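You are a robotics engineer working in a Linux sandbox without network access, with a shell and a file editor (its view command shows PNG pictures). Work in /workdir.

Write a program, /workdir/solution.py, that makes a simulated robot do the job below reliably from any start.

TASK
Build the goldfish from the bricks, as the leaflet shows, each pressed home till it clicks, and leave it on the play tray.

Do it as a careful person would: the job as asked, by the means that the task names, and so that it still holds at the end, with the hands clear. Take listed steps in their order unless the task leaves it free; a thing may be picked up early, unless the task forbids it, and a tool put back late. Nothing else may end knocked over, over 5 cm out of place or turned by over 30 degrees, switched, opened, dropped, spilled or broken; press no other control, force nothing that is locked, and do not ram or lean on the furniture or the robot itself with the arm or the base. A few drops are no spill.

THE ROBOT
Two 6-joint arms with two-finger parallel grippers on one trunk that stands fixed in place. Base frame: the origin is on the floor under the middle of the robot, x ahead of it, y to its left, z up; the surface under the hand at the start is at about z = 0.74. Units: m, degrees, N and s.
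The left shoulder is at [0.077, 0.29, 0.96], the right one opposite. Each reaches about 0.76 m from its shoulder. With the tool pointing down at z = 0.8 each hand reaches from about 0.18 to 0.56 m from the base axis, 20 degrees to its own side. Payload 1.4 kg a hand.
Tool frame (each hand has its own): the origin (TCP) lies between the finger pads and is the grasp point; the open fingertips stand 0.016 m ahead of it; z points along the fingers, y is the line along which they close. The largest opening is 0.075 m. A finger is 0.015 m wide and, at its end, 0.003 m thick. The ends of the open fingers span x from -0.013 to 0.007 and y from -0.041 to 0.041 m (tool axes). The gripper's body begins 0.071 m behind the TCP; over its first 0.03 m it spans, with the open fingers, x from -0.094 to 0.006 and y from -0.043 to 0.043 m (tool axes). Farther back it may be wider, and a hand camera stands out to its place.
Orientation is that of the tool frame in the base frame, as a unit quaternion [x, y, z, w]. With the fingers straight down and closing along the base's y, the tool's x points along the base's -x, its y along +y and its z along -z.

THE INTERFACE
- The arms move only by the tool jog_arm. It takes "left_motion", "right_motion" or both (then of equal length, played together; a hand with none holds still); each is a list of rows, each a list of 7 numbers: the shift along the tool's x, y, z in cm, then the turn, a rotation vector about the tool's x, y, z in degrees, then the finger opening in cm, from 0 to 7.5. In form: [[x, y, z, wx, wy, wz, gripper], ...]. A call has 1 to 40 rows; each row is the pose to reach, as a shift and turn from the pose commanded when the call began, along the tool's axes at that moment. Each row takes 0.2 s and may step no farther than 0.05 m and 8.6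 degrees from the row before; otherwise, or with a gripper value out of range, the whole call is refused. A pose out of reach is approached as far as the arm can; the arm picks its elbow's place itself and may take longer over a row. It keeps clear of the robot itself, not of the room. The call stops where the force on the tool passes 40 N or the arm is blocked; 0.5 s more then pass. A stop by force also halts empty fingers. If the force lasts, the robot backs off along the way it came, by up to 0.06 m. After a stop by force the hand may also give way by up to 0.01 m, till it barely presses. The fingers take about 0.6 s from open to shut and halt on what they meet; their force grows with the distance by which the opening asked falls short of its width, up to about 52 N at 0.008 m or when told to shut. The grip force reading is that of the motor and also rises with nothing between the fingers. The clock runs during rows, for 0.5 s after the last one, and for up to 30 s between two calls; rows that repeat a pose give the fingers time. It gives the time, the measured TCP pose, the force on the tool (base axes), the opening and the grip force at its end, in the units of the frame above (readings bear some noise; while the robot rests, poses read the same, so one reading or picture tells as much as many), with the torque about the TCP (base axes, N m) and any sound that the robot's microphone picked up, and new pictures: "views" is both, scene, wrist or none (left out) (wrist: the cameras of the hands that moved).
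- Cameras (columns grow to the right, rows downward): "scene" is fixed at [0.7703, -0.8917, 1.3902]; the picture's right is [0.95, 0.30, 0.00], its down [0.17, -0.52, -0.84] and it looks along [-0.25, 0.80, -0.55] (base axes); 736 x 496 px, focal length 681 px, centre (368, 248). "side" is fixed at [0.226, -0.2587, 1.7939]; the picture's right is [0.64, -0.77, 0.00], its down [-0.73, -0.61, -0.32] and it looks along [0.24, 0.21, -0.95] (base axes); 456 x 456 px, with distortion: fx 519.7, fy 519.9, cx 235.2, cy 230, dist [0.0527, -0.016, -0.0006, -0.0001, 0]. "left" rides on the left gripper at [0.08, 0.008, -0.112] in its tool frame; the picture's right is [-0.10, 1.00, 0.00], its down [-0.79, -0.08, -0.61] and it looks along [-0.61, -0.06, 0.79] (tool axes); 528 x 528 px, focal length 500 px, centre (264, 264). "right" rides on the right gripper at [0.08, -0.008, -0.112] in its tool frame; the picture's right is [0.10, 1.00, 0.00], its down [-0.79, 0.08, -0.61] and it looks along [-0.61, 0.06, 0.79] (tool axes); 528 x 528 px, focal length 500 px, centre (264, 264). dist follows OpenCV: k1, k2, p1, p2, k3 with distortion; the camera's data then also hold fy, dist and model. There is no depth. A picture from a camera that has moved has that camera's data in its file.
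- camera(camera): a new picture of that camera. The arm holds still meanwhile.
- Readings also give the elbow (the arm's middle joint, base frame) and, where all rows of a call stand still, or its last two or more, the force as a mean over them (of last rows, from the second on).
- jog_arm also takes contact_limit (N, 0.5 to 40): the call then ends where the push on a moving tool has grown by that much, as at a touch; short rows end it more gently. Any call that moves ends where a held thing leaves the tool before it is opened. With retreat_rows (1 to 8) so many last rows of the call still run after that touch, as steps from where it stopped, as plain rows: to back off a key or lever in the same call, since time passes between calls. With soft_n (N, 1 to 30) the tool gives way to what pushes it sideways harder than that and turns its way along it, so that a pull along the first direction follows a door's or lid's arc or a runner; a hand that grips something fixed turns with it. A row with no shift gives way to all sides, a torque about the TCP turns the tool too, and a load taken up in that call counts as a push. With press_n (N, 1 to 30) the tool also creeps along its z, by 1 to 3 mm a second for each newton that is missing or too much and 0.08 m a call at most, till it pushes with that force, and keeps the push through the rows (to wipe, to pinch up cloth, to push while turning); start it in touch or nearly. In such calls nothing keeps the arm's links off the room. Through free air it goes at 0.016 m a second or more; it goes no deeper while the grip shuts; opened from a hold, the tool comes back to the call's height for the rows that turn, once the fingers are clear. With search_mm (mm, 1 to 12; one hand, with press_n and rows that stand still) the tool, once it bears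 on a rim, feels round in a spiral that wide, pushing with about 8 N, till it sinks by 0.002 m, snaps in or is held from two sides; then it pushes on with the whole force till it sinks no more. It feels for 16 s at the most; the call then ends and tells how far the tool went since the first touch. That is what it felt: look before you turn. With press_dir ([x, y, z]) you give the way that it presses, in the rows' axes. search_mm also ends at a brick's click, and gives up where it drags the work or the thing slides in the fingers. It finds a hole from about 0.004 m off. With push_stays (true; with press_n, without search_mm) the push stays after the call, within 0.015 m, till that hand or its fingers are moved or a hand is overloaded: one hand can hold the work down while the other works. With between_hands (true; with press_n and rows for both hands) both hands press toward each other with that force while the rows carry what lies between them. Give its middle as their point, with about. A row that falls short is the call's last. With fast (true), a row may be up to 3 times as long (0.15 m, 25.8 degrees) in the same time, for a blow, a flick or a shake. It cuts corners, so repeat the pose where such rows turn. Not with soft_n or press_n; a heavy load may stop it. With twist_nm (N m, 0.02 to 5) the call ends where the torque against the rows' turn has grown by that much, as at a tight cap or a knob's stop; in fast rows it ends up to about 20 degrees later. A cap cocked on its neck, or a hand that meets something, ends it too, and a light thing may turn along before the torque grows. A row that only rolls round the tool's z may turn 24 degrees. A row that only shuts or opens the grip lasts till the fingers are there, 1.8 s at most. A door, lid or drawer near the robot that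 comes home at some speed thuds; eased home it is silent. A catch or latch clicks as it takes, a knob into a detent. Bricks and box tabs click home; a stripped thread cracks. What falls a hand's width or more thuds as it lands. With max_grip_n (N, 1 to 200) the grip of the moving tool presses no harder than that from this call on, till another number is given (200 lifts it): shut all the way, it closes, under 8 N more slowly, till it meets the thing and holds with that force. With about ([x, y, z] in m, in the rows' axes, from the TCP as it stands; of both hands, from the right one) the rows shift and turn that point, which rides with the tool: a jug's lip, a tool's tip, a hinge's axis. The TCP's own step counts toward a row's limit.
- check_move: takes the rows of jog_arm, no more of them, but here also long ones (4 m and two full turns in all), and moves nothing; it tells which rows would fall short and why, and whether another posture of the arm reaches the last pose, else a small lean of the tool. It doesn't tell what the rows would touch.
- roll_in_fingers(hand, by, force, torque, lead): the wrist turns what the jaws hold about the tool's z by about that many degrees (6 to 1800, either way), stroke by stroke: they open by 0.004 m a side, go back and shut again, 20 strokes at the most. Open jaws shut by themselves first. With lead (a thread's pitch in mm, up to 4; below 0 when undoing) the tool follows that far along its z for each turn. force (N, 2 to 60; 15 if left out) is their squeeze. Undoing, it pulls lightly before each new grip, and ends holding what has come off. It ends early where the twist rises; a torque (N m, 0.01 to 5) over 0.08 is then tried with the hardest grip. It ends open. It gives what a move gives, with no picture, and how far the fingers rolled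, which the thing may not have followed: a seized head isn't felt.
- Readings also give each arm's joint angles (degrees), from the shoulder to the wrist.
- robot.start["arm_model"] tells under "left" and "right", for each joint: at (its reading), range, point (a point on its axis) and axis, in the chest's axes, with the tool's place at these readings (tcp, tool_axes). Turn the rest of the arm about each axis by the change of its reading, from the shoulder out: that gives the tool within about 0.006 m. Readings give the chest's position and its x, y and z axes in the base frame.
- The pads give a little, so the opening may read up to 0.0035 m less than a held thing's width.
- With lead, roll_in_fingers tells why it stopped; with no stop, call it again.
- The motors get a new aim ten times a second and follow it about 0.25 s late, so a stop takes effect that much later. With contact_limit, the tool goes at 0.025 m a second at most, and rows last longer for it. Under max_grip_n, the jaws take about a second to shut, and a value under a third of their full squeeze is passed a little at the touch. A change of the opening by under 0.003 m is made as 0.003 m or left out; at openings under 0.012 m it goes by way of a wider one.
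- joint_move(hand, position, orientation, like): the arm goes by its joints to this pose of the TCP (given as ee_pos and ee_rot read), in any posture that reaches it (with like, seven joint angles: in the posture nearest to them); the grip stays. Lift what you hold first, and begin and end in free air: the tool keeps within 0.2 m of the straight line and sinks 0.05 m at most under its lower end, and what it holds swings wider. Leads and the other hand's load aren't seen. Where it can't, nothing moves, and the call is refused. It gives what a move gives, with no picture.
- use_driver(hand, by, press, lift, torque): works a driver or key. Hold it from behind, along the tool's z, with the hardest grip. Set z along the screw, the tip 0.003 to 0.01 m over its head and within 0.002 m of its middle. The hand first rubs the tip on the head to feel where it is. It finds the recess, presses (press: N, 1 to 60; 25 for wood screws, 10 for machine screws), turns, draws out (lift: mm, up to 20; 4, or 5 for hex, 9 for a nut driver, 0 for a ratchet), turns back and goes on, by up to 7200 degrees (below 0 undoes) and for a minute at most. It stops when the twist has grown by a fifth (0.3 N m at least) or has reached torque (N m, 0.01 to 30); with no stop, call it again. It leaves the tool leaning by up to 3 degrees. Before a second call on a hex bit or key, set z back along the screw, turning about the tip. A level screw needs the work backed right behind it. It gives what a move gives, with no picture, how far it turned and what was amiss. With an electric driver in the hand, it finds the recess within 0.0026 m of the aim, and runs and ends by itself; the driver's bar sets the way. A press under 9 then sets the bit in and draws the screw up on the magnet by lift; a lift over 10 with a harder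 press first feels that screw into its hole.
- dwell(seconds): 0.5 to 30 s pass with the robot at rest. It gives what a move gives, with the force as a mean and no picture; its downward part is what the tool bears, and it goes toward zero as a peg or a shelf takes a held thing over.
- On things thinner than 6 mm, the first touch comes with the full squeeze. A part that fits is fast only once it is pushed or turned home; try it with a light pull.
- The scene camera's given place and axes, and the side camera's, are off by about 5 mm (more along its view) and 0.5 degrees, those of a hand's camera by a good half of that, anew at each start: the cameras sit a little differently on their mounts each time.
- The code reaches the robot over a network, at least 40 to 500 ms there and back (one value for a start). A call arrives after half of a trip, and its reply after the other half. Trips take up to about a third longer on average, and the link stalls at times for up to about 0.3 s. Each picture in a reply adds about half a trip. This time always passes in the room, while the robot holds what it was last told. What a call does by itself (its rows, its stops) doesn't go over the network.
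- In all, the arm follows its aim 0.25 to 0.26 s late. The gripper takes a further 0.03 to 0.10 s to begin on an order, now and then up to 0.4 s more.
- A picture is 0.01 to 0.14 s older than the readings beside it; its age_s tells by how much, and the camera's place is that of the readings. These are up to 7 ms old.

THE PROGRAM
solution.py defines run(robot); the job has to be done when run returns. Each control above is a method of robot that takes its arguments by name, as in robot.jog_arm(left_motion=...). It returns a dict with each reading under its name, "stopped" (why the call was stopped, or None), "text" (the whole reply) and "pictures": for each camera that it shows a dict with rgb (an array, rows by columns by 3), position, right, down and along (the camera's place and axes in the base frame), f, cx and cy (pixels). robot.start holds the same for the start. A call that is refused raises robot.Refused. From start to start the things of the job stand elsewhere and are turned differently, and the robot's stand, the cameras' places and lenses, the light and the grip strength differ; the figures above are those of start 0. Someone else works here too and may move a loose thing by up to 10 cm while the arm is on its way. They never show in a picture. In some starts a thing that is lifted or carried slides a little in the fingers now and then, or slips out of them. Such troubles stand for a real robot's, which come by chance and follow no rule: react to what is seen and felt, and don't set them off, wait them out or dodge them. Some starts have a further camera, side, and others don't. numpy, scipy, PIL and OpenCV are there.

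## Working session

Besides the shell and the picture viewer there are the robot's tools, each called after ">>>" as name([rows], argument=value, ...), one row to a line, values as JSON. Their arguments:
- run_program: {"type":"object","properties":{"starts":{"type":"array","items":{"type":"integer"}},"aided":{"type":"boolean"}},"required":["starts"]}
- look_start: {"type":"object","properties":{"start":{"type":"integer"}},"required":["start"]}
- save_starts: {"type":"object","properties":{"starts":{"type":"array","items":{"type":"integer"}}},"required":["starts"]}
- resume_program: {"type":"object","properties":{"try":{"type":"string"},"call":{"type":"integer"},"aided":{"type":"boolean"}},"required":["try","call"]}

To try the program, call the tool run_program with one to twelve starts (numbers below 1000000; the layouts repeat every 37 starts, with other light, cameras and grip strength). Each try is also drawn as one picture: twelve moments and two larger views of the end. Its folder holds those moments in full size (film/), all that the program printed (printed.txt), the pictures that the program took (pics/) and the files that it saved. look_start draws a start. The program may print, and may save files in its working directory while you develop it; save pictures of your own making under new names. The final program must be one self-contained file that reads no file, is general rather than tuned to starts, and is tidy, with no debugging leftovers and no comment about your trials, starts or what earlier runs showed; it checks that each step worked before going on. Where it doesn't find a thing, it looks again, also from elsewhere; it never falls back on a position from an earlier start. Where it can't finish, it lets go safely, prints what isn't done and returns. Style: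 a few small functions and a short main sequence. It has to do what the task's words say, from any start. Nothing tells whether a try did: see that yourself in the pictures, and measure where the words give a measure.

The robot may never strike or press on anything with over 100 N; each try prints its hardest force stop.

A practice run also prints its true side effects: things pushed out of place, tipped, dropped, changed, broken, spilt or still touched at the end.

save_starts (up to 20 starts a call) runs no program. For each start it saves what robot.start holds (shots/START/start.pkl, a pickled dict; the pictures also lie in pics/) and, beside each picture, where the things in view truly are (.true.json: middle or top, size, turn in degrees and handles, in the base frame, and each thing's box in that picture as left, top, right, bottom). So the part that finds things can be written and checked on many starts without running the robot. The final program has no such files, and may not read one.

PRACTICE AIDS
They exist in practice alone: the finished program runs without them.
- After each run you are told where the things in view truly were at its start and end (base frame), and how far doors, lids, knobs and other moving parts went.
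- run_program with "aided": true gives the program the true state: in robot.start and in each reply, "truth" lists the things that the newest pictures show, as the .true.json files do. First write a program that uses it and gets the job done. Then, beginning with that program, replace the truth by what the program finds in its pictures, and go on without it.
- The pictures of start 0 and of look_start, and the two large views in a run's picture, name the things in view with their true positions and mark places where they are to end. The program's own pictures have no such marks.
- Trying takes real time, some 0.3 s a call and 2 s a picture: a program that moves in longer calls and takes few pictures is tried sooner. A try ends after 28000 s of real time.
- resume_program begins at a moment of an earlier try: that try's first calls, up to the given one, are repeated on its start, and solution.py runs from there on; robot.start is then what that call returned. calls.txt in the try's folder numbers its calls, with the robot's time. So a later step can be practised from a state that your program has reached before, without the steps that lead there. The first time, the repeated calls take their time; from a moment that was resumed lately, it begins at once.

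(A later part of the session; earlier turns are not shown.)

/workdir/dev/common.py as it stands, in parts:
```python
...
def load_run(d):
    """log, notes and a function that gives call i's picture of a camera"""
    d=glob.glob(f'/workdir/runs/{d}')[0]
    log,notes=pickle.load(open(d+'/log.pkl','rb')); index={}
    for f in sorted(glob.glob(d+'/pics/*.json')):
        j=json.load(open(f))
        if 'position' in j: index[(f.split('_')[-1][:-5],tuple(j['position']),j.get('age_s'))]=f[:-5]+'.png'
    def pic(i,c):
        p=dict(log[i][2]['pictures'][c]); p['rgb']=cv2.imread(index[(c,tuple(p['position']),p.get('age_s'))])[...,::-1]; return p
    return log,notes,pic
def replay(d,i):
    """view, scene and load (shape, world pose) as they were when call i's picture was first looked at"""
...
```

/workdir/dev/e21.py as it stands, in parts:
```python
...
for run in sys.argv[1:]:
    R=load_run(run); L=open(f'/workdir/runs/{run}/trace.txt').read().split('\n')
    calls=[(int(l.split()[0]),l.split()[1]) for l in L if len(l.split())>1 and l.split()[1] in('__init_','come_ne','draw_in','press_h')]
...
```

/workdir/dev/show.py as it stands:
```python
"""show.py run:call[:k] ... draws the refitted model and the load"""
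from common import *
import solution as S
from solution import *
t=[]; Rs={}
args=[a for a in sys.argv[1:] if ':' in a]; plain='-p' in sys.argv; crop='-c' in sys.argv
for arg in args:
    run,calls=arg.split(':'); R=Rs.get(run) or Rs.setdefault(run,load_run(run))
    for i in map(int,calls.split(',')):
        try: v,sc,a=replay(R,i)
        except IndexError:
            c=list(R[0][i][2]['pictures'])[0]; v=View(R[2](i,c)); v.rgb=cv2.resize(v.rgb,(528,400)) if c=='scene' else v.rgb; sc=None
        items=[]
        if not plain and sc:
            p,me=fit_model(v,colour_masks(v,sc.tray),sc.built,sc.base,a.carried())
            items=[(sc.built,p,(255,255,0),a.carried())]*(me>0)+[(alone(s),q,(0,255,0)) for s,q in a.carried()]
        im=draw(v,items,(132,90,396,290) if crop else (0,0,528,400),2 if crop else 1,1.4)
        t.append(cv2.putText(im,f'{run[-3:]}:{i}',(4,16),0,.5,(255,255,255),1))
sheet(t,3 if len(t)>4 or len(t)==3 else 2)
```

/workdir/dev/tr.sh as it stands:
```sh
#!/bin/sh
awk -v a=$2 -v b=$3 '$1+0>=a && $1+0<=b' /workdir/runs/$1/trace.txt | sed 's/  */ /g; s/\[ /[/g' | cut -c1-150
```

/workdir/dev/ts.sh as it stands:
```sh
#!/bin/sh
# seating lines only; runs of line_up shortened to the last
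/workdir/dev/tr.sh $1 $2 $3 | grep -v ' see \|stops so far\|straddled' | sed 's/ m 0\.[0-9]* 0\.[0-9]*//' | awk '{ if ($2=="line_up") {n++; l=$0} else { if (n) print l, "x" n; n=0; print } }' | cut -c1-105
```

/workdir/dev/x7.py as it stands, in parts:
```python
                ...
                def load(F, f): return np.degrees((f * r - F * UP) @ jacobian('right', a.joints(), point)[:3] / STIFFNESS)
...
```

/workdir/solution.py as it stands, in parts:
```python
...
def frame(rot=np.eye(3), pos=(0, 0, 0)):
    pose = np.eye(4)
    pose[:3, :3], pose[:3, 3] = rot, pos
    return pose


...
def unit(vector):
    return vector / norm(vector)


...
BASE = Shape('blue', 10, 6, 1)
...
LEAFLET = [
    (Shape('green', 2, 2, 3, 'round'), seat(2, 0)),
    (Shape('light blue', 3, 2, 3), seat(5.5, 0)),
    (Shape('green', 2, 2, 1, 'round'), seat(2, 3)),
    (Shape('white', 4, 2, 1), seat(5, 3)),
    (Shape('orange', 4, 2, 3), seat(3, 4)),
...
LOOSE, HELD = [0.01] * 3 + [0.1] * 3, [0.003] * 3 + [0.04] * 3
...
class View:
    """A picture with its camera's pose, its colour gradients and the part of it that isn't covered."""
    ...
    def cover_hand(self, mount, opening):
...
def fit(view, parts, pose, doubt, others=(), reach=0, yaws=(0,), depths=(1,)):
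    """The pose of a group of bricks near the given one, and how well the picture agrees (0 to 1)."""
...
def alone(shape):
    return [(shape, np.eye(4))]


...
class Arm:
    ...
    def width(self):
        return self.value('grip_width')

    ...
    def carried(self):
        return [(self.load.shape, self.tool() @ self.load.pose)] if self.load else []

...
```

```bash
cd /workdir/dev; cat > mkset.py <<'E'
"""collects, for each seated brick, hover views and the true pose of the brick in the camera (from the click frame)"""
from common import *
import solution as S
from solution import *
data=[]
for d in sorted(glob.glob('/workdir/runs/'+sys.argv[1]+'*')):
    run=d.split('/')[-1]; R=load_run(run); L=[l.split() for l in open(d+'/trace.txt') if len(l.split())>1]
    for k,w in enumerate(L):
        if w[1]!='DONE' or (run.endswith('375')): continue
        j=max(j for j in range(k) if L[j][1]=='held'); seq=[(int(x[0]),x[1]) for x in L[j:k] if x[1] in('held','__init_','come_ne','line_up','draw_in','press_h')]
        if seq[-1][1]!='press_h': continue
        v,sc,a=replay(R,seq[-1][0]); n=len(sc.built)-1; sh,place=LEAFLET[n]; b=a.carried()[0][1]
        b=fit(v,alone(sh),b,HELD,reach=10)[0]
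        guess=frame(sc.base[:3,:3],(b@inv(place))[:3,3]); guess=frame(pos=(b-guess@place)[:3,3])@guess
        base,m=fit(v,sc.built,guess,LOOSE,[(sh,b)],10,(-1.5,0,1.5))
        base,m=fit(v,sc.built,base,LOOSE,[(sh,b)])
        true=inv(v.pose)@base@place
        hov=[i for i,t in seq if t in('come_ne','line_up')]
        frames=[]
        for i in (seq[0][0],seq[1][0],hov[-1],seq[-1][0]):
            v,sc2,a=replay(R,i); frames.append((i,dict(a.reply['pictures'][a.hand]),a.mount,a.width(),inv(v.pose)@a.carried()[0][1],inv(v.pose)@sc2.base))
        data.append((run,n,true,m,frames))
pickle.dump(data,open('/tmp/set.pkl','wb')); print(len(data))
E
timeout 550 python mkset.py 016; cat > e22.py <<'E'
from common import *
import solution as S
from solution import *
data=pickle.load(open('/tmp/set.pkl','rb'))
def evaluate(fitter,show=True):
    res={}
    for run,n,true,m,frames in data:
        sh=LEAFLET[n][0]; ray=unit(true[:3,3]); row=[]
        for i,pic,mount,w,pose,base in frames:
            v=S.View(pic,np.eye(4)); v.cover_hand(mount,w)
            others=[(s,base@p) for s,p in LEAFLET[:n]] if i!=frames[0][0] else []
            p=fitter(v,sh,pose,others,mount); row.append((p-true)[:3,3]@ray*1000)
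        res.setdefault(n,[]).append(row)
    if show:
        for n,r in sorted(res.items()): r=np.array(r); print(LEAFLET[n][0].name.ljust(26),'mean',r.mean(0),'sd',r.std(0),r[:,0].round(1))
    a=np.vstack(list(res.values())); print('all',a.mean(0),a.std(0),'within',np.vstack([np.array(r)-np.mean(r,0) for r in res.values()]).std(0), 'avg3', a[:,:3].mean(1).std().round(2))
if __name__=='__main__': evaluate(lambda v,sh,p,o,m: fit(v,alone(sh),p,HELD,o,reach=12)[0])
E
timeout 300 python e22.py
```

```text
97
green 2x2 round brick      mean [ 0.24 -0.87 -0.89 -0.64] sd [0.33 0.3  0.27 0.13] [-0.2  0.   0.6  0.1  0.   0.8  0.4]
light blue 2x3 brick       mean [-0.24 -0.55 -0.54 -0.59] sd [0.18 0.42 0.37 0.42] [-0.2 -0.2 -0.5  0.1 -0.3 -0.4 -0.2]
green 2x2 round plate      mean [ 0.23 -0.68 -0.73  0.56] sd [0.22 0.3  0.4  0.48] [ 0.1  0.2  0.5 -0.2  0.4  0.1  0.4]
white 2x4 plate            mean [-0.23 -0.64 -0.63 -0.92] sd [0.29 0.36 0.36 0.33] [ 0.  -0.2 -0.5  0.   0.1 -0.7 -0.4]
orange 2x4 brick           mean [ 0.29 -0.45 -0.36 -0.57] sd [0.33 0.37 0.32 0.41] [ 0.5  0.6 -0.4  0.3  0.5  0.5  0.1]
orange 2x3 brick           mean [ 0.71 -0.35 -0.88 -0.38] sd [0.45 0.55 0.21 0.49] [ 0.8 -0.1  0.3  0.7  1.4  0.8  1. ]
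yellow 2x4 plate           mean [ 0.7   0.13 -0.03 -0.05] sd [0.28 0.12 0.15 0.2 ] [0.8 0.5 0.6 0.7 0.9 1.1 0.2]
orange 2x4 plate           mean [ 0.79 -0.37 -0.32 -0.52] sd [0.32 0.47 0.62 0.36] [1.3 1.  0.9 0.7 0.7 0.2]
orange 2x3 plate           mean [ 0.8  -0.66 -0.65 -0.24] sd [0.36 0.66 0.53 0.39] [1.4 0.3 0.6 0.9 1.1 0.5]
orange 2x2 sloped brick    mean [ 0.44 -0.78 -0.81 -0.76] sd [0.39 0.28 0.29 0.58] [ 0.8  0.7 -0.1  0.6 -0.1  0.8]
orange 2x2 brick           mean [ 1.1  -0.01 -0.6   0.18] sd [0.36 0.39 0.34 0.69] [1.1 0.5 1.4 1.6 1.3 0.7]
red 2x2 sloped brick       mean [ 0.93 -0.62 -1.31 -0.76] sd [0.59 0.85 0.42 0.48] [0.5 0.5 1.  0.2 1.5 1.9]
white 1x2 brick            mean [ 0.63 -0.16 -0.58 -0.38] sd [0.18 0.51 0.58 0.4 ] [0.7 0.3 0.7 0.9 0.6 0.7]
black 1x1 round brick      mean [ 0.9   0.36 -0.62 -1.26] sd [0.56 0.59 0.93 0.98] [0.4 0.5 1.7 1.5 0.3 1.1]
black 1x1 round brick      mean [ 1.3  -1.11 -1.09 -0.72] sd [0.13 0.05 0.09 0.  ] [1.4 1.2]
red 2x3 sloped brick       mean [ 0.57  0.08 -0.65 -1.41] sd [0.1  0.79 0.01 0.09] [0.7 0.5]
orange 2x2 sloped brick    mean [ 0.82 -0.06  0.32 -0.63] sd [0.16 0.35 1.21 0.42] [0.7 1. ]
all [ 0.52 -0.41 -0.62 -0.48] [0.54 0.59 0.57 0.66] within [0.35 0.47 0.47 0.47] avg3 0.43
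```

```bash
cd /workdir/dev; ./tr.sh 016_start371 195 213 | cut -c1-110; python show.py 016_start371:201,218,220,228 016_start373:303 016_start370:375
```

```text
195 DONE 8 merit 0.65 clock 521.3 real 932
195 STEP 9 orange 2x3 plate
195 take orange 2x3 plate left yaw 0 tilt 9 tip [-8. 0. 2.14] at [438. -7.9 744.6 -92.7 0.7]
196 see orange 2x3 plate [-7.17 -9.89 0.37 -0.61 -0.36 -0.12] 0.73
197 see orange 2x3 plate [-1.09 1.03 0.19 -0.35 0.02 0.3 ] 0.65
198 see orange 2x3 plate [0.01 -0.13 -0.06 0.16 0.03 0.04] 0.63
198 straddled [0.19 0.63 -1.31 -0.07 -0.02 0.11]
200 load [0.48 -0. 0.77 0.16 -0.03 -0.32] 0.64
200 held [-0.16 0.04 -0.6 0.06 -0.01 -0.06] 0.64 0.0306
201 find_model [504.1 59.7 749.5 -89.6 0.7] 0.35
201 TROUBLE in see_model the base plate isn't where it was
201 RECOVER
203 find_model [509.9 118.5 737.5 -89.8 0.6] 0.67
203 level left [0.97 -3.18 -2.31] [511. 119.7 738.2 -89.8 0. ]
203 put_down [442.1 250. 744. -90. 0. ]
204 load [0.27 -0.03 -0.32 -0.09 0.44 -0.03] 0.63
207 see orange 2x3 plate [0.23 -0.37 -0.29 -0.05 1.17 -0.01] 0.64
207 plate [511. 119.7 744. -89.8 0. ]
207 STEP 9 orange 2x3 plate
207 take orange 2x3 plate left yaw 0 tilt 16 tip [-8. 0. 2.85] at [440.4 248.4 744. -89.9 0. ]
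208 see orange 2x3 plate [-0.15 -0.18 -2.79 -0.83 1.08 -0.07] 0.65
209 see orange 2x3 plate [0.87 0.19 -0.22 0. 0.36 0. ] 0.62
210 see orange 2x3 plate [2.01 -0.28 0.11 -0.05 0.09 -0.19] 0.61
210 straddled [1.43 0.44 0.03 -0.75 -1.29 -0.15]
212 load [0.04 -2.49 -0.07 0.01 -0.25 1.24] 0.63
212 held [1.8 0.13 0.1 0.03 1.03 0.66] 0.63 0.0306
213 __init_ [4.49 3.79 25.57 25.38 0.37 1.03] d 0.3 m 0.62 0.65 F -0.1
213 attempt aim 0.0 away [0.39 -0.92 -0.02] side 1 q [-24. 59. 48. 69. -16. 64.]
```

View /workdir/dev/v.png

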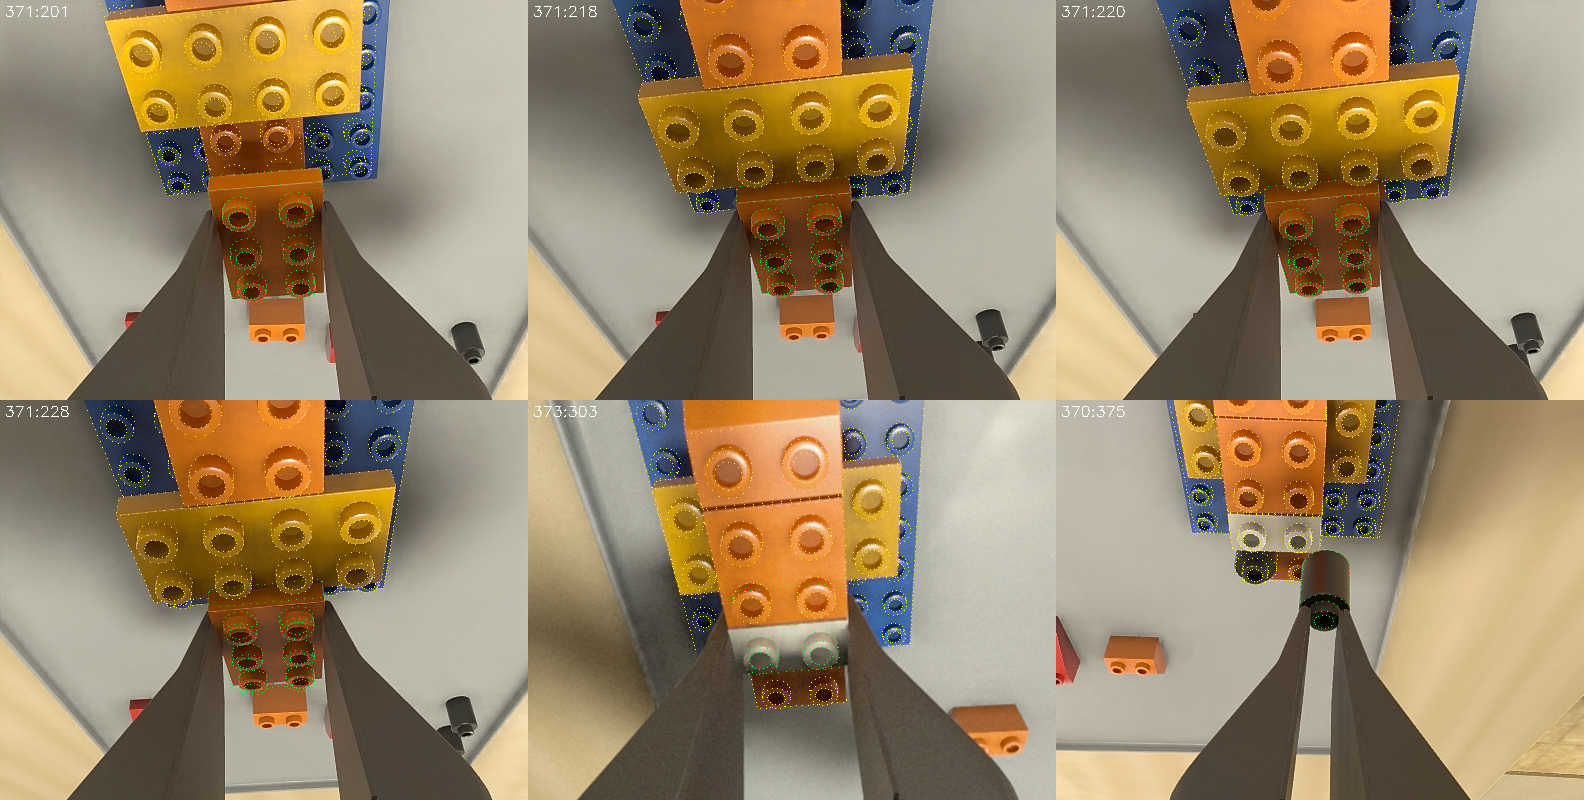

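```bash
cd /workdir/dev; cat > e23.py <<'E'
from common import *
import solution as S
from solution import *
data=pickle.load(open('/tmp/set.pkl','rb'))
G=lambda x,s: cv2.GaussianBlur(x,(0,0),s)
def grads(v,kind):
    x=v.rgb.astype(np.float32)
    if kind[0]=='log': return
    p,s,w=kind[1:]
    l=G(((x+20)/100)**p,s); d=G(l,w)*p
    v.gx,v.gy=cv2.Sobel(l,-1,1,0,scale=1/8)/d,cv2.Sobel(l,-1,0,1,scale=1/8)/d
def evaluate(kind,show=False):
    res={}; lat=[]; ms=[]
    for run,n,true,m,frames in data:
        sh,place=LEAFLET[n]; row=[]; vs=[]
        for i,pic,mount,w,pose,base in frames:
            v=S.View(pic,np.eye(4)); v.cover_hand(mount,w); grads(v,kind); vs.append(v)
        b,m=fit(v,alone(BASE)+LEAFLET[:n],true@inv(place),LOOSE,[(sh,true)]); true=b@place; ray=unit(true[:3,3])
        for v,(i,pic,mount,w,pose,base) in zip(vs,frames):
            others=[(s,(b if v is vs[-1] else base)@p) for s,p in LEAFLET[:n]] if i!=frames[0][0] else []
            p,m2=fit(v,alone(sh),pose,HELD,others,reach=12); e=(p-true)[:3,3]*1000; row.append(e@ray)
            if v is vs[2]: lat.append(norm(e-ray*(e@ray))); ms.append((m,m2))
        res.setdefault(n,[]).append(row)
    if show:
        for n,r in sorted(res.items()): r=np.array(r); print(LEAFLET[n][0].name.ljust(26),'mean',r.mean(0),'sd',r.std(0),r[:,:3].mean(1).round(1))
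    a=np.vstack(list(res.values())); print(kind,'mean',a.mean(0),'sd',a.std(0),'avg2',a[:,:2].mean(1).std().round(2),'avg3', a[:,:3].mean(1).std().round(2),'lateral',np.percentile(lat,[50,90]),np.mean(ms,0),flush=True)
if __name__=='__main__':
    for k in eval(sys.argv[1]): evaluate(k,len(sys.argv)>2)
E
(timeout 500 python e23.py "[('log',),('lin',1,.9,4),('lin',1,.9,2.5),('lin',1,.6,4)]" & timeout 500 python e23.py "[('lin',2,.9,4),('lin',1.5,.9,4),('lin',1,.9,8),('lin',1.5,.7,6)]"; wait)
```

```text
('log',) mean [ 0.52 -0.41 -0.62 -0.51] sd [0.54 0.59 0.57 0.61] avg2 0.47 avg3 0.43 lateral [0.15 0.3 ] [0.64 0.6 ]
('lin', 2, 0.9, 4) mean [ 0.45 -0.36 -0.67 -0.48] sd [0.62 0.63 0.52 0.6 ] avg2 0.53 avg3 0.4 lateral [0.17 0.33] [0.61 0.57]
('lin', 1, 0.9, 4) mean [ 0.5  -0.38 -0.66 -0.51] sd [0.57 0.65 0.53 0.62] avg2 0.51 avg3 0.42 lateral [0.16 0.33] [0.63 0.59]
('lin', 1.5, 0.9, 4) mean [ 0.47 -0.37 -0.65 -0.51] sd [0.59 0.63 0.52 0.61] avg2 0.52 avg3 0.41 lateral [0.15 0.31] [0.62 0.58]
('lin', 1, 0.9, 2.5) mean [ 0.54 -0.42 -0.74 -0.56] sd [0.62 0.7  0.56 0.64] avg2 0.56 avg3 0.46 lateral [0.16 0.35] [0.63 0.59]
('lin', 1, 0.9, 8) mean [ 0.46 -0.34 -0.59 -0.46] sd [0.53 0.59 0.53 0.59] avg2 0.46 avg3 0.38 lateral [0.15 0.31] [0.63 0.59]
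('lin', 1, 0.6, 4) mean [ 0.46 -0.37 -0.62 -0.51] sd [0.54 0.57 0.52 0.58] avg2 0.47 avg3 0.39 lateral [0.14 0.29] [0.67 0.64]
('lin', 1.5, 0.7, 6) mean [ 0.41 -0.32 -0.58 -0.46] sd [0.51 0.55 0.49 0.55] avg2 0.45 avg3 0.36 lateral [0.14 0.28] [0.65 0.61]
```

```bash
cd /workdir; grep -h heard runs/016*/trace.txt | cut -d' ' -f2- | sort | uniq -c; grep 'pop\|thud' runs/016*/trace.txt; for d in runs/016*; do echo $d $(grep 'heard\|DONE' $d/trace.txt | awk '{printf "%s", ($2=="DONE") ? " " : (index($0,"pop")?"p":"c")}'); done; dev/ts.sh 016_start370 315 369 | tail -32; dev/ts.sh 016_start373 283 297; for d in runs/016*; do echo $d $(grep -A1 'heard: click' $d/trace.txt | grep press_h | awk '{printf "%s ", $NF}'); done; grep -h -B1 'heard: click' runs/016*/trace.txt | grep press_h | sed 's/  */ /g' | cut -c1-90
```

```text
    100     ['heard: click']
      2     ['heard: click, pop']
      5     ['heard: pop']
runs/016_start370/trace.txt:354     ['heard: pop']
runs/016_start371/trace.txt:138     ['heard: click, pop']
runs/016_start371/trace.txt:418     ['heard: click, pop']
runs/016_start371/trace.txt:502     ['heard: pop']
runs/016_start373/trace.txt:303     ['heard: pop']
runs/016_start373/trace.txt:309     ['heard: pop']
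runs/016_start390/trace.txt:358     ['heard: pop']
runs/016_start370 c c c c c c c c c c c c pc c
runs/016_start371 c c c c c p cc c c c c c p c cp
runs/016_start373 c c c c c c c c c c c cpcpc c
runs/016_start375 c
runs/016_start378 c c c c c c c c c c c c c c
runs/016_start383 c c c c c c c c c c c c c c c cc
runs/016_start390 c c c c c c c c c c c c pc c cc cc
runs/016_start399 c c c c c c c
335 STEP 14 black 1x1 round brick
335 take black 1x1 round brick left yaw -180 tilt 23 tip [0. 0. 9.34] at [419. 145.2 743.1 -120. 0.2]
340 load [-0.53 -1.27 1.22 -0.98 1.41 0. ] 0.74
340 held [-1.31 0. -0.15 -0.07 1.42 -0.17] 0.74 0.0146
341 load [0.24 -0.28 0.17 -0.74 -0.07 -0. ] 0.6
341 __init_ [-0.07 2.51 38.96 38.97 0.39 0.46] d 0.3 F -0.6
341 attempt aim 0.0 away [-0.66 0.75 0.01] side -1 q [-39. 57. 44. 61. -17. 42.]
342 come_ne [-6.77 0.92 4.43 4.27 0.5 1.78] d 0.3 F 2.8
345 line_up [-3.42 -0.09 6.33 6.23 0.83 1.64] d 0.3 F -0.4 x3
346 draw_in [-1.3 -0.1 4.14 4.1 0.83 1.64] d 0.3 F 4.2
347 draw_in [-1.15 -0.21 4.05 4.02 0.8 1.68] d 0.46 F 7.5
348 draw_in [-0.63 -0.22 4.01 3.99 0.75 1.63] d 0.49 F 3.5
349 draw_in [1.97 0.5 3.86 3.92 0.99 1.47] d 0.49 F 4.4
350 draw_in [1.4 0.63 3.94 4. 0.89 1.33] d 0.37 F 4.0
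351 draw_in [0.97 0.58 3.96 4. 0.98 1.46] d 0.36 F 5.2
352 draw_in [0.01 0.64 4.01 4.02 0.82 1.18] d 0.36 F 5.6
353 press_h [-0.04 0.66 4.04 4.04 0.67 0.89] d 0.36 F 13.6
354 ['heard: pop']
355 draw_in [-1.38 0.66 4.04 3.99 0.55 0.72] d 0.36 F 6.2
356 back_of [-4.28 0.7 8.42 8.32 0.63 1.29] d 0.35 F -0.9
356 attempt aim 0.0 away [-0.66 0.75 0.01] side -1 q [-39. 57. 52. 53. -18. 43.]
357 come_ne [-4.99 2.06 4.2 4.09 0.13 0.8 ] d 0.35 F 0.8
361 line_up [-2.26 -0.28 12.98 12.91 -0.7 1.03] d 0.35 F -1.0 x4
362 draw_in [-3.37 -0.39 4.12 4.01 -0.47 0.94] d 0.35 F 2.6
363 draw_in [-3.15 -0.31 4.09 3.99 -0.7 0.62] d 0.37 F 4.4
364 draw_in [-0.48 -0.45 4.03 4.01 -0.3 0.98] d 0.36 F 2.1
365 draw_in [0.58 -0.19 1.92 1.94 -1.11 0.81] d 0.36 F 0.9
366 ['heard: click']
366 press_h [0.48 -0.18 -0.16 -0.14 -1.04 0.81] d 0.36 F 13.7
369 DONE 14 merit 0.62 clock 904.4 real 1801
369 STEP 15 black 1x1 round brick
369 take black 1x1 round brick right yaw 0 tilt 16 tip [0. 0. 21.05] at [423.5 96.3 744. 60. 1.2]
283 __init_ [2.93 1.45 37.98 37.95 0.43 0.2 ] d 0.3 F -0.8
283 attempt aim 0.0 away [0.61 -0.79 0.01] side 1 q [-50. 55. 50. 74. -3. 53.]
284 load [0.03 1.27 2.67 -1.99 0.19 -0.49] 0.48
284 come_ne [2.37 -1.35 14.4 14.35 -0.54 1.74] d 0.3 F 0.5
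285 line_up [2.32 -0.08 14.5 14.48 -0.56 1.42] d 0.3 F 0.5 x1
286 draw_in [1.31 -0.08 5.91 5.88 -0.53 1.45] d 0.3 F 4.5
287 back_of [1.81 -0.03 14.21 14.2 -0.47 1.34] d 0.3 F -1.3
287 attempt aim 0.0 away [0.62 -0.78 0.01] side 1 q [-50. 56. 54. 69. -3. 53.]
288 come_ne [4.55 -2.42 12.24 12.18 -0.29 0.44] d 0.3 F -0.6
290 line_up [3.64 -0.26 12.58 12.48 -0.15 0.81] d 0.3 F 0.5 x2
291 draw_in [1.85 -0.26 5.98 5.88 -0.03 0.76] d 0.3 F 5.5
292 back_of [2.95 -0.21 14.41 14.3 -0.04 0.77] d 0.3 F 0.1
292 attempt aim 0.0 away [0.63 -0.78 0.01] side 1 q [-51. 57. 53. 70. -1. 52.]
293 come_ne [4.51 -2.33 12.69 12.61 -0.11 0.35] d 0.3 F -0.7
294 line_up [4.84 -0.02 13.08 12.96 0.02 0.83] d 0.3 F 0.2 x1
295 draw_in [2.31 -0.01 6.06 5.9 0.07 1.06] d 0.3 F 5.6
296 back_of [2.84 0.01 14.06 13.92 0.03 0.97] d 0.3 F -0.6
296 attempt aim 0.4 away [0.63 -0.78 0.01] side 1 q [-51. 57. 54. 70. -1. 52.]
297 come_ne [5.71 -3. 13.56 13.47 -0.07 0.66] d 0.3 F 0.1
runs/016_start370 17.4 21.2 19.2 20.9 25.7 25.7 17.5 26.9 17.4 25.8 17.1 19.4 13.7
runs/016_start371 19.5 22.1 18.8 22.1 26.1 16.5 18.9 22.0 20.2 17.8 19.8 21.1 11.5
runs/016_start373 27.2 27.1 15.6 21.5 26.6 16.4 16.0 22.6 17.5 23.3 16.4 20.2 27.8
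runs/016_start375 19.4
runs/016_start378 16.8 20.9 18.7 26.6 26.0 18.4 21.9 22.4 22.2 19.0 19.2 16.2 14.3 10.3
runs/016_start383 19.5 22.1 18.2 21.0 26.2 19.6 19.2 22.6 17.4 16.7 22.6 24.9 16.0 10.2 26.3 17.7
runs/016_start390 18.9 22.7 16.2 22.0 27.5 23.7 24.0 19.5 19.4 25.8 16.3 13.7 10.8 18.6
runs/016_start399 17.2 21.5 18.4 22.0 27.8 19.3 19.2
132 press_h [ 0.33 0.77 -0.49 -0.64 -0.03 0.79] d 0.3 m 0.59 0.68 F 23.7
277 press_h [ 0.2 0.93 -0.83 -0.99 0.15 0.73] d 0.3 m 0.57 0.64 F 22.8
32 press_h [ 0.24 -0.1 -0.03 -0.07 0.07 0.24] d -0.28 m 0.56 0.64 F 21.5
73 press_h [-0.02 -0.13 0.27 0.22 0.18 0.35] d 0.3 m 0.56 0.64 F 20.7
252 press_h [ 0.37 0.23 -0. -0.12 0.3 0.69] d -0.83 m 0.54 0.55 F 16.5
300 press_h [-0.46 0.93 2.05 1.97 0.17 0.95] d 0.3 m 0.57 0.54 F 11.8
303 press_h [-0.45 0.94 1.9 1.87 0.38 0.4 ] d 0.3 m 0.55 0.54 F 25.4
74 press_h [ 0.11 -0.23 -0.05 -0.12 0.13 0.23] d 0.3 m 0.61 0.68 F 23.7
270 press_h [ 0.13 0.28 0.06 -0.17 0.01 1.3 ] d -0.95 m 0.5 0.58 F 19.4
299 press_h [ 0.47 0.21 -0.29 -0.36 -0.32 0.41] d 0.81 m 0.61 0.58 F 22.5
418 press_h [-0.04 -0.02 0.15 0.07 0.03 0.28] d -0.38 m 0.46 0.56 F 22.7
135 press_h [ 0.55 0.46 -0.18 -0.51 0.07 1.72] d 0.3 m 0.51 0.62 F 17.3
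183 press_h [12.06 11.03 0.27 -0.07 -0.25 2.59] d -0.61 m 0.51 0.59 F 22.4
322 press_h [ 0.05 0.2 0.02 -0.07 0.2 0.49] d -1.62 m 0.52 0.59 F 23.2
419 press_h [ 0.49 0.04 -0.26 -0.32 0.28 0.27] d -0.03 m 0.46 0.56 F 21.5
```

```bash
cd /workdir; ls; ls src dev; wc -l src/*; cat build.sh; cat src/a_geom.py
```

```text
build.sh
dev
pics
runs
shots
solution.py
src
start0
dev:
arm0.py
c_arm_old.py
common.py
e1.py
e10.py
e11.py
e12.py
e13.py
e14.py
e15.py
e16.py
e17.py
e18.py
e19.py
e2.pkl
e2.py
e20.py
e21.py
e22.py
e23.py
e3.py
e4.py
e5.py
e6.py
e7.py
e8.py
e9.py
ed.py
kin.py
leaf.pkl
m1.py
m10.py
m2.py
m3.py
m4.py
m5.py
m6.py
m7.py
m8.py
m9.pkl
m9.py
m_0.png
m_1.png
m_2.png
mkset.py
mounts.pkl
short.py
show.py
solution.py
src_015
sumr.py
tap.py
tr.sh
trace.py
ts.sh
v.png
v0.png
v1.png
v2.png
views.pkl
vis0.py
x2.py
x3.py
x4.py
x5.py
x6.py
x7.py

src:
a_geom.py
b2_find.py
b_vision.py
c_arm.py
d_plan.py
e_scene.py
f_job.py
g_handle.py
h_seat.py
z_main.py
  202 src/a_geom.py
  160 src/b2_find.py
  171 src/b_vision.py
  211 src/c_arm.py
  179 src/d_plan.py
   64 src/e_scene.py
  149 src/f_job.py
  138 src/g_handle.py
  122 src/h_seat.py
   65 src/z_main.py
 1461 total
#!/bin/sh
# usage: build.sh [extra dev files]   -> solution.py ; dev/solution.py is the plain build for offline tests
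cd /workdir; cat src/a_geom.py src/b_vision.py src/b2_find.py src/c_arm.py $(ls src/[d-z]*.py 2>/dev/null) > dev/solution.py; cat dev/solution.py "$@" > solution.py
"""Builds the brick goldfish on the blue base plate with two soft arms and their hand cameras."""
from contextlib import suppress
from functools import cache
from itertools import product

import cv2
import numpy as np
from numpy.linalg import inv, norm
from scipy.spatial.transform import Rotation

# ---------------------------------------------------------------- frames

UP = np.array([0.0, 0.0, 1.0])


def frame(rot=np.eye(3), pos=(0, 0, 0)):
    pose = np.eye(4)
    pose[:3, :3], pose[:3, 3] = rot, pos
    return pose


def turn(axes, degrees):
    return Rotation.from_euler(axes, degrees, degrees=True).as_matrix()


def flat(x, y, z, yaw=0.0):
    return frame(turn('z', yaw), (x, y, z))


def twist(step):
    return frame(Rotation.from_rotvec(step[3:]).as_matrix(), step[:3])


def untwist(pose):
    return np.r_[pose[:3, 3], Rotation.from_matrix(pose[:3, :3]).as_rotvec()]


def apply(pose, points):
    return points @ pose[:3, :3].T + pose[:3, 3]


def raised(pose, height):
    return flat(0, 0, height) @ pose


def yaw_of(pose):
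    return np.degrees(np.arctan2(pose[1, 0], pose[0, 0]))


def lean_of(pose):
    return np.degrees(np.arccos(np.clip(pose[2, 2], -1, 1)))


def unit(vector):
    return vector / norm(vector)


def wrap(angle, period=360.0):
    return (angle + period / 2) % period - period / 2


def segment(a, b, step=0.002):
    """Points on a straight edge, each with the edge's direction."""
    a, b = np.array(a, float), np.array(b, float)
    count = max(int(norm(b - a) / step), 1)
    along = (np.arange(count)[:, None] + 0.5) / count
    return np.hstack([a + along * (b - a), np.tile((b - a) / norm(b - a), (count, 1))])


def circle(x, y, z, radius, count):
    a = (np.arange(count) + 0.5) * 2 * np.pi / count
    return np.stack([x + radius * np.cos(a), y + radius * np.sin(a), z + 0 * a,
                     -np.sin(a), np.cos(a), 0 * a], 1)


# ---------------------------------------------------------------- bricks

PITCH, PLATE, SEAM, FACETED = 0.016, 0.0064, 0.00025, 0.983
STUD_HEIGHT, STUD_RADIUS, STUD_BORE = 0.004, 0.00468, 0.00288
TRAY_TOP, TRAY_HALF = 0.744, np.array([0.317, 0.137])


class Shape:
    """A kind of brick. Origin: the middle of its underside; a slope runs down toward +x."""

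    def __init__(self, colour, length, width, plates, form='box'):
        self.colour, self.length, self.width, self.form = colour, length, width, form
        self.name = f"{colour} {width}x{length} " + {'box': '', 'round': 'round ', 'slope': 'sloped '}[form] \
            + ('plate' if plates == 1 else 'brick')
        a, b, h = length * PITCH / 2 - SEAM, width * PITCH / 2 - SEAM, plates * PLATE
        a, b = (FACETED * a, FACETED * b) if form == 'round' else (a, b)
        self.height, self.extent = h, np.array([a, b, (h + STUD_HEIGHT) / 2])
        self.middle = self.extent * UP
        self.period = 360 if form == 'slope' else 180 if length > width else 90 if length > 1 else 30
        self.studs = np.array([((i - (length - 1) / 2) * PITCH, (j - (width - 1) / 2) * PITCH)
                               for i in range(1 if form == 'slope' else length) for j in range(width)])
        self.cylinders = np.array([(x, y, STUD_RADIUS, h, h + STUD_HEIGHT) for x, y in self.studs]
                                  + [(0, 0, a, 0, h)] * (form == 'round'))
        edges, planes = [], []
        if form == 'round':
            edges += [circle(0, 0, z, a, 24 * length) for z in (0, h)]
            self.corners = np.vstack(edges)[::3, :3]
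        else:
            front = [(a, PLATE), (PITCH - SEAM - a, h)] if form == 'slope' else [(a, h)]
            profile = [(-a, 0), (a, 0), *front, (-a, h)]
            planes += [(0, 1, 0, b), (0, -1, 0, b)]
            for (x0, z0), (x1, z1) in zip(profile, profile[1:] + profile[:1]):
                edges += [segment((x0, y, z0), (x1, y, z1)) for y in (-b, b)]
                edges.append(segment((x0, -b, z0), (x0, b, z0)))
                normal = np.array([z1 - z0, 0, x0 - x1]) / np.hypot(z1 - z0, x0 - x1)
                planes.append((*normal, normal @ (x0, 0, z0)))
            self.corners = np.array([(x, y, z) for x, z in profile for y in (-b, b)])
        for x, y in self.studs:
            edges += [circle(x, y, h + STUD_HEIGHT, STUD_RADIUS, 16), circle(x, y, h, STUD_RADIUS, 16),
                      circle(x, y, h + STUD_HEIGHT, STUD_BORE, 16)]
        self.edges, self.planes = np.vstack(edges), np.array(planes)

    def outline(self, eye):
        """The fixed edges, and the flanks of the round parts as they show from `eye`."""
        x, y, radius, low, high = self.cylinders.T
        bearing = np.arctan2(eye[1] - y, eye[0] - x)
        spread = np.arccos(np.minimum(radius / np.hypot(eye[0] - x, eye[1] - y), 1))
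        edges = [self.edges]
        for a in (bearing - spread, bearing + spread):
            for share in (np.arange(8) + 0.5) / 8:
                keep = (high - low > 0.005) | (int(share * 8) % 4 == 2)
                edges.append(np.stack([x + radius * np.cos(a), y + radius * np.sin(a),
                                       low + share * (high - low), 0 * a, 0 * a, 1 + 0 * a], 1)[keep])
        return np.vstack(edges)

    def hides(self, points, eye, grow):
        """Which of the points this brick, grown by `grow`, covers as seen from `eye`."""
        ray, (x, y, radius, low, high) = eye - points + 1e-9, self.cylinders.T
        dx, dy = points[:, :1] - x, points[:, 1:2] - y
        a, b = ray[:, :1] ** 2 + ray[:, 1:2] ** 2, dx * ray[:, :1] + dy * ray[:, 1:2]
        root = np.sqrt(np.maximum(b * b - a * (dx * dx + dy * dy - (radius + grow) ** 2), 0))
        below, above = (low - grow - points[:, 2:]) / ray[:, 2:], (high + grow - points[:, 2:]) / ray[:, 2:]
        enter = np.maximum((-b - root) / a, np.minimum(below, above)).clip(0)
        leave = np.minimum((-b + root) / a, np.maximum(below, above)).clip(None, 1)
        hidden = (enter < leave).any(1)
        if len(self.planes):
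            rate = ray @ self.planes[:, :3].T
            cross = (self.planes[:, 3] + grow - points @ self.planes[:, :3].T) / rate
            hidden |= np.where(rate < 0, cross, 0).max(1).clip(0) < np.where(rate > 0, cross, 1).min(1).clip(None, 1)
        return hidden

    def touches(self, points, grow):
        """Whether any of the points lies in this brick, grown by `grow`."""
        points = points[(np.abs(points - self.middle) < self.extent + grow).all(1)]
        if not len(points):
            return False
        x, y, radius, low, high = self.cylinders.T
        inside = (np.hypot(points[:, :1] - x, points[:, 1:2] - y) < radius + grow) \
            & (points[:, 2:] > low - grow) & (points[:, 2:] < high + grow)
        return inside.any() or (len(self.planes) > 0
                                and (points @ self.planes[:, :3].T < self.planes[:, 3] + grow).all(1).any())


def squared(pose):
    return flat(*pose[:3, 3], yaw_of(pose))


def on_table(pose):
    return flat(*pose[:2, 3], TRAY_TOP, yaw_of(pose))


def spins(shape, pose):
    """All poses in which the brick looks the same."""
    return np.array([pose @ flat(0, 0, 0, yaw) for yaw in range(0, 360, shape.period)])


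BASE = Shape('blue', 10, 6, 1)
ORANGE_SLOPE = Shape('orange', 2, 2, 3, 'slope')
EYE = Shape('black', 1, 1, 3, 'round')


def seat(column, level, yaw=0.0, row=3.0):
    """A place on the base plate: the brick's middle in studs from the corner, its underside in plates."""
    return flat((column - 5) * PITCH, (row - 3) * PITCH, (level + 1) * PLATE, yaw)


LEAFLET = [
    (Shape('green', 2, 2, 3, 'round'), seat(2, 0)),
    (Shape('light blue', 3, 2, 3), seat(5.5, 0)),
    (Shape('green', 2, 2, 1, 'round'), seat(2, 3)),
    (Shape('white', 4, 2, 1), seat(5, 3)),
    (Shape('orange', 4, 2, 3), seat(3, 4)),
    (Shape('orange', 3, 2, 3), seat(6.5, 4)),
    (Shape('yellow', 4, 2, 1), seat(5, 7, 90)),
    (Shape('orange', 4, 2, 1), seat(2, 7)),
    (Shape('orange', 3, 2, 1), seat(7.5, 7)),
    (ORANGE_SLOPE, seat(3, 8, 180)),
    (Shape('orange', 2, 2, 3), seat(5, 8)),
    (Shape('red', 2, 2, 3, 'slope'), seat(1, 8)),
    (Shape('white', 2, 1, 3), seat(6.5, 8, 90)),
    (EYE, seat(7.5, 8, row=2.5)),
    (EYE, seat(7.5, 8, row=3.5)),
    (Shape('red', 3, 2, 3, 'slope'), seat(4.5, 11, 180)),
    (ORANGE_SLOPE, seat(7, 11)),
]
```

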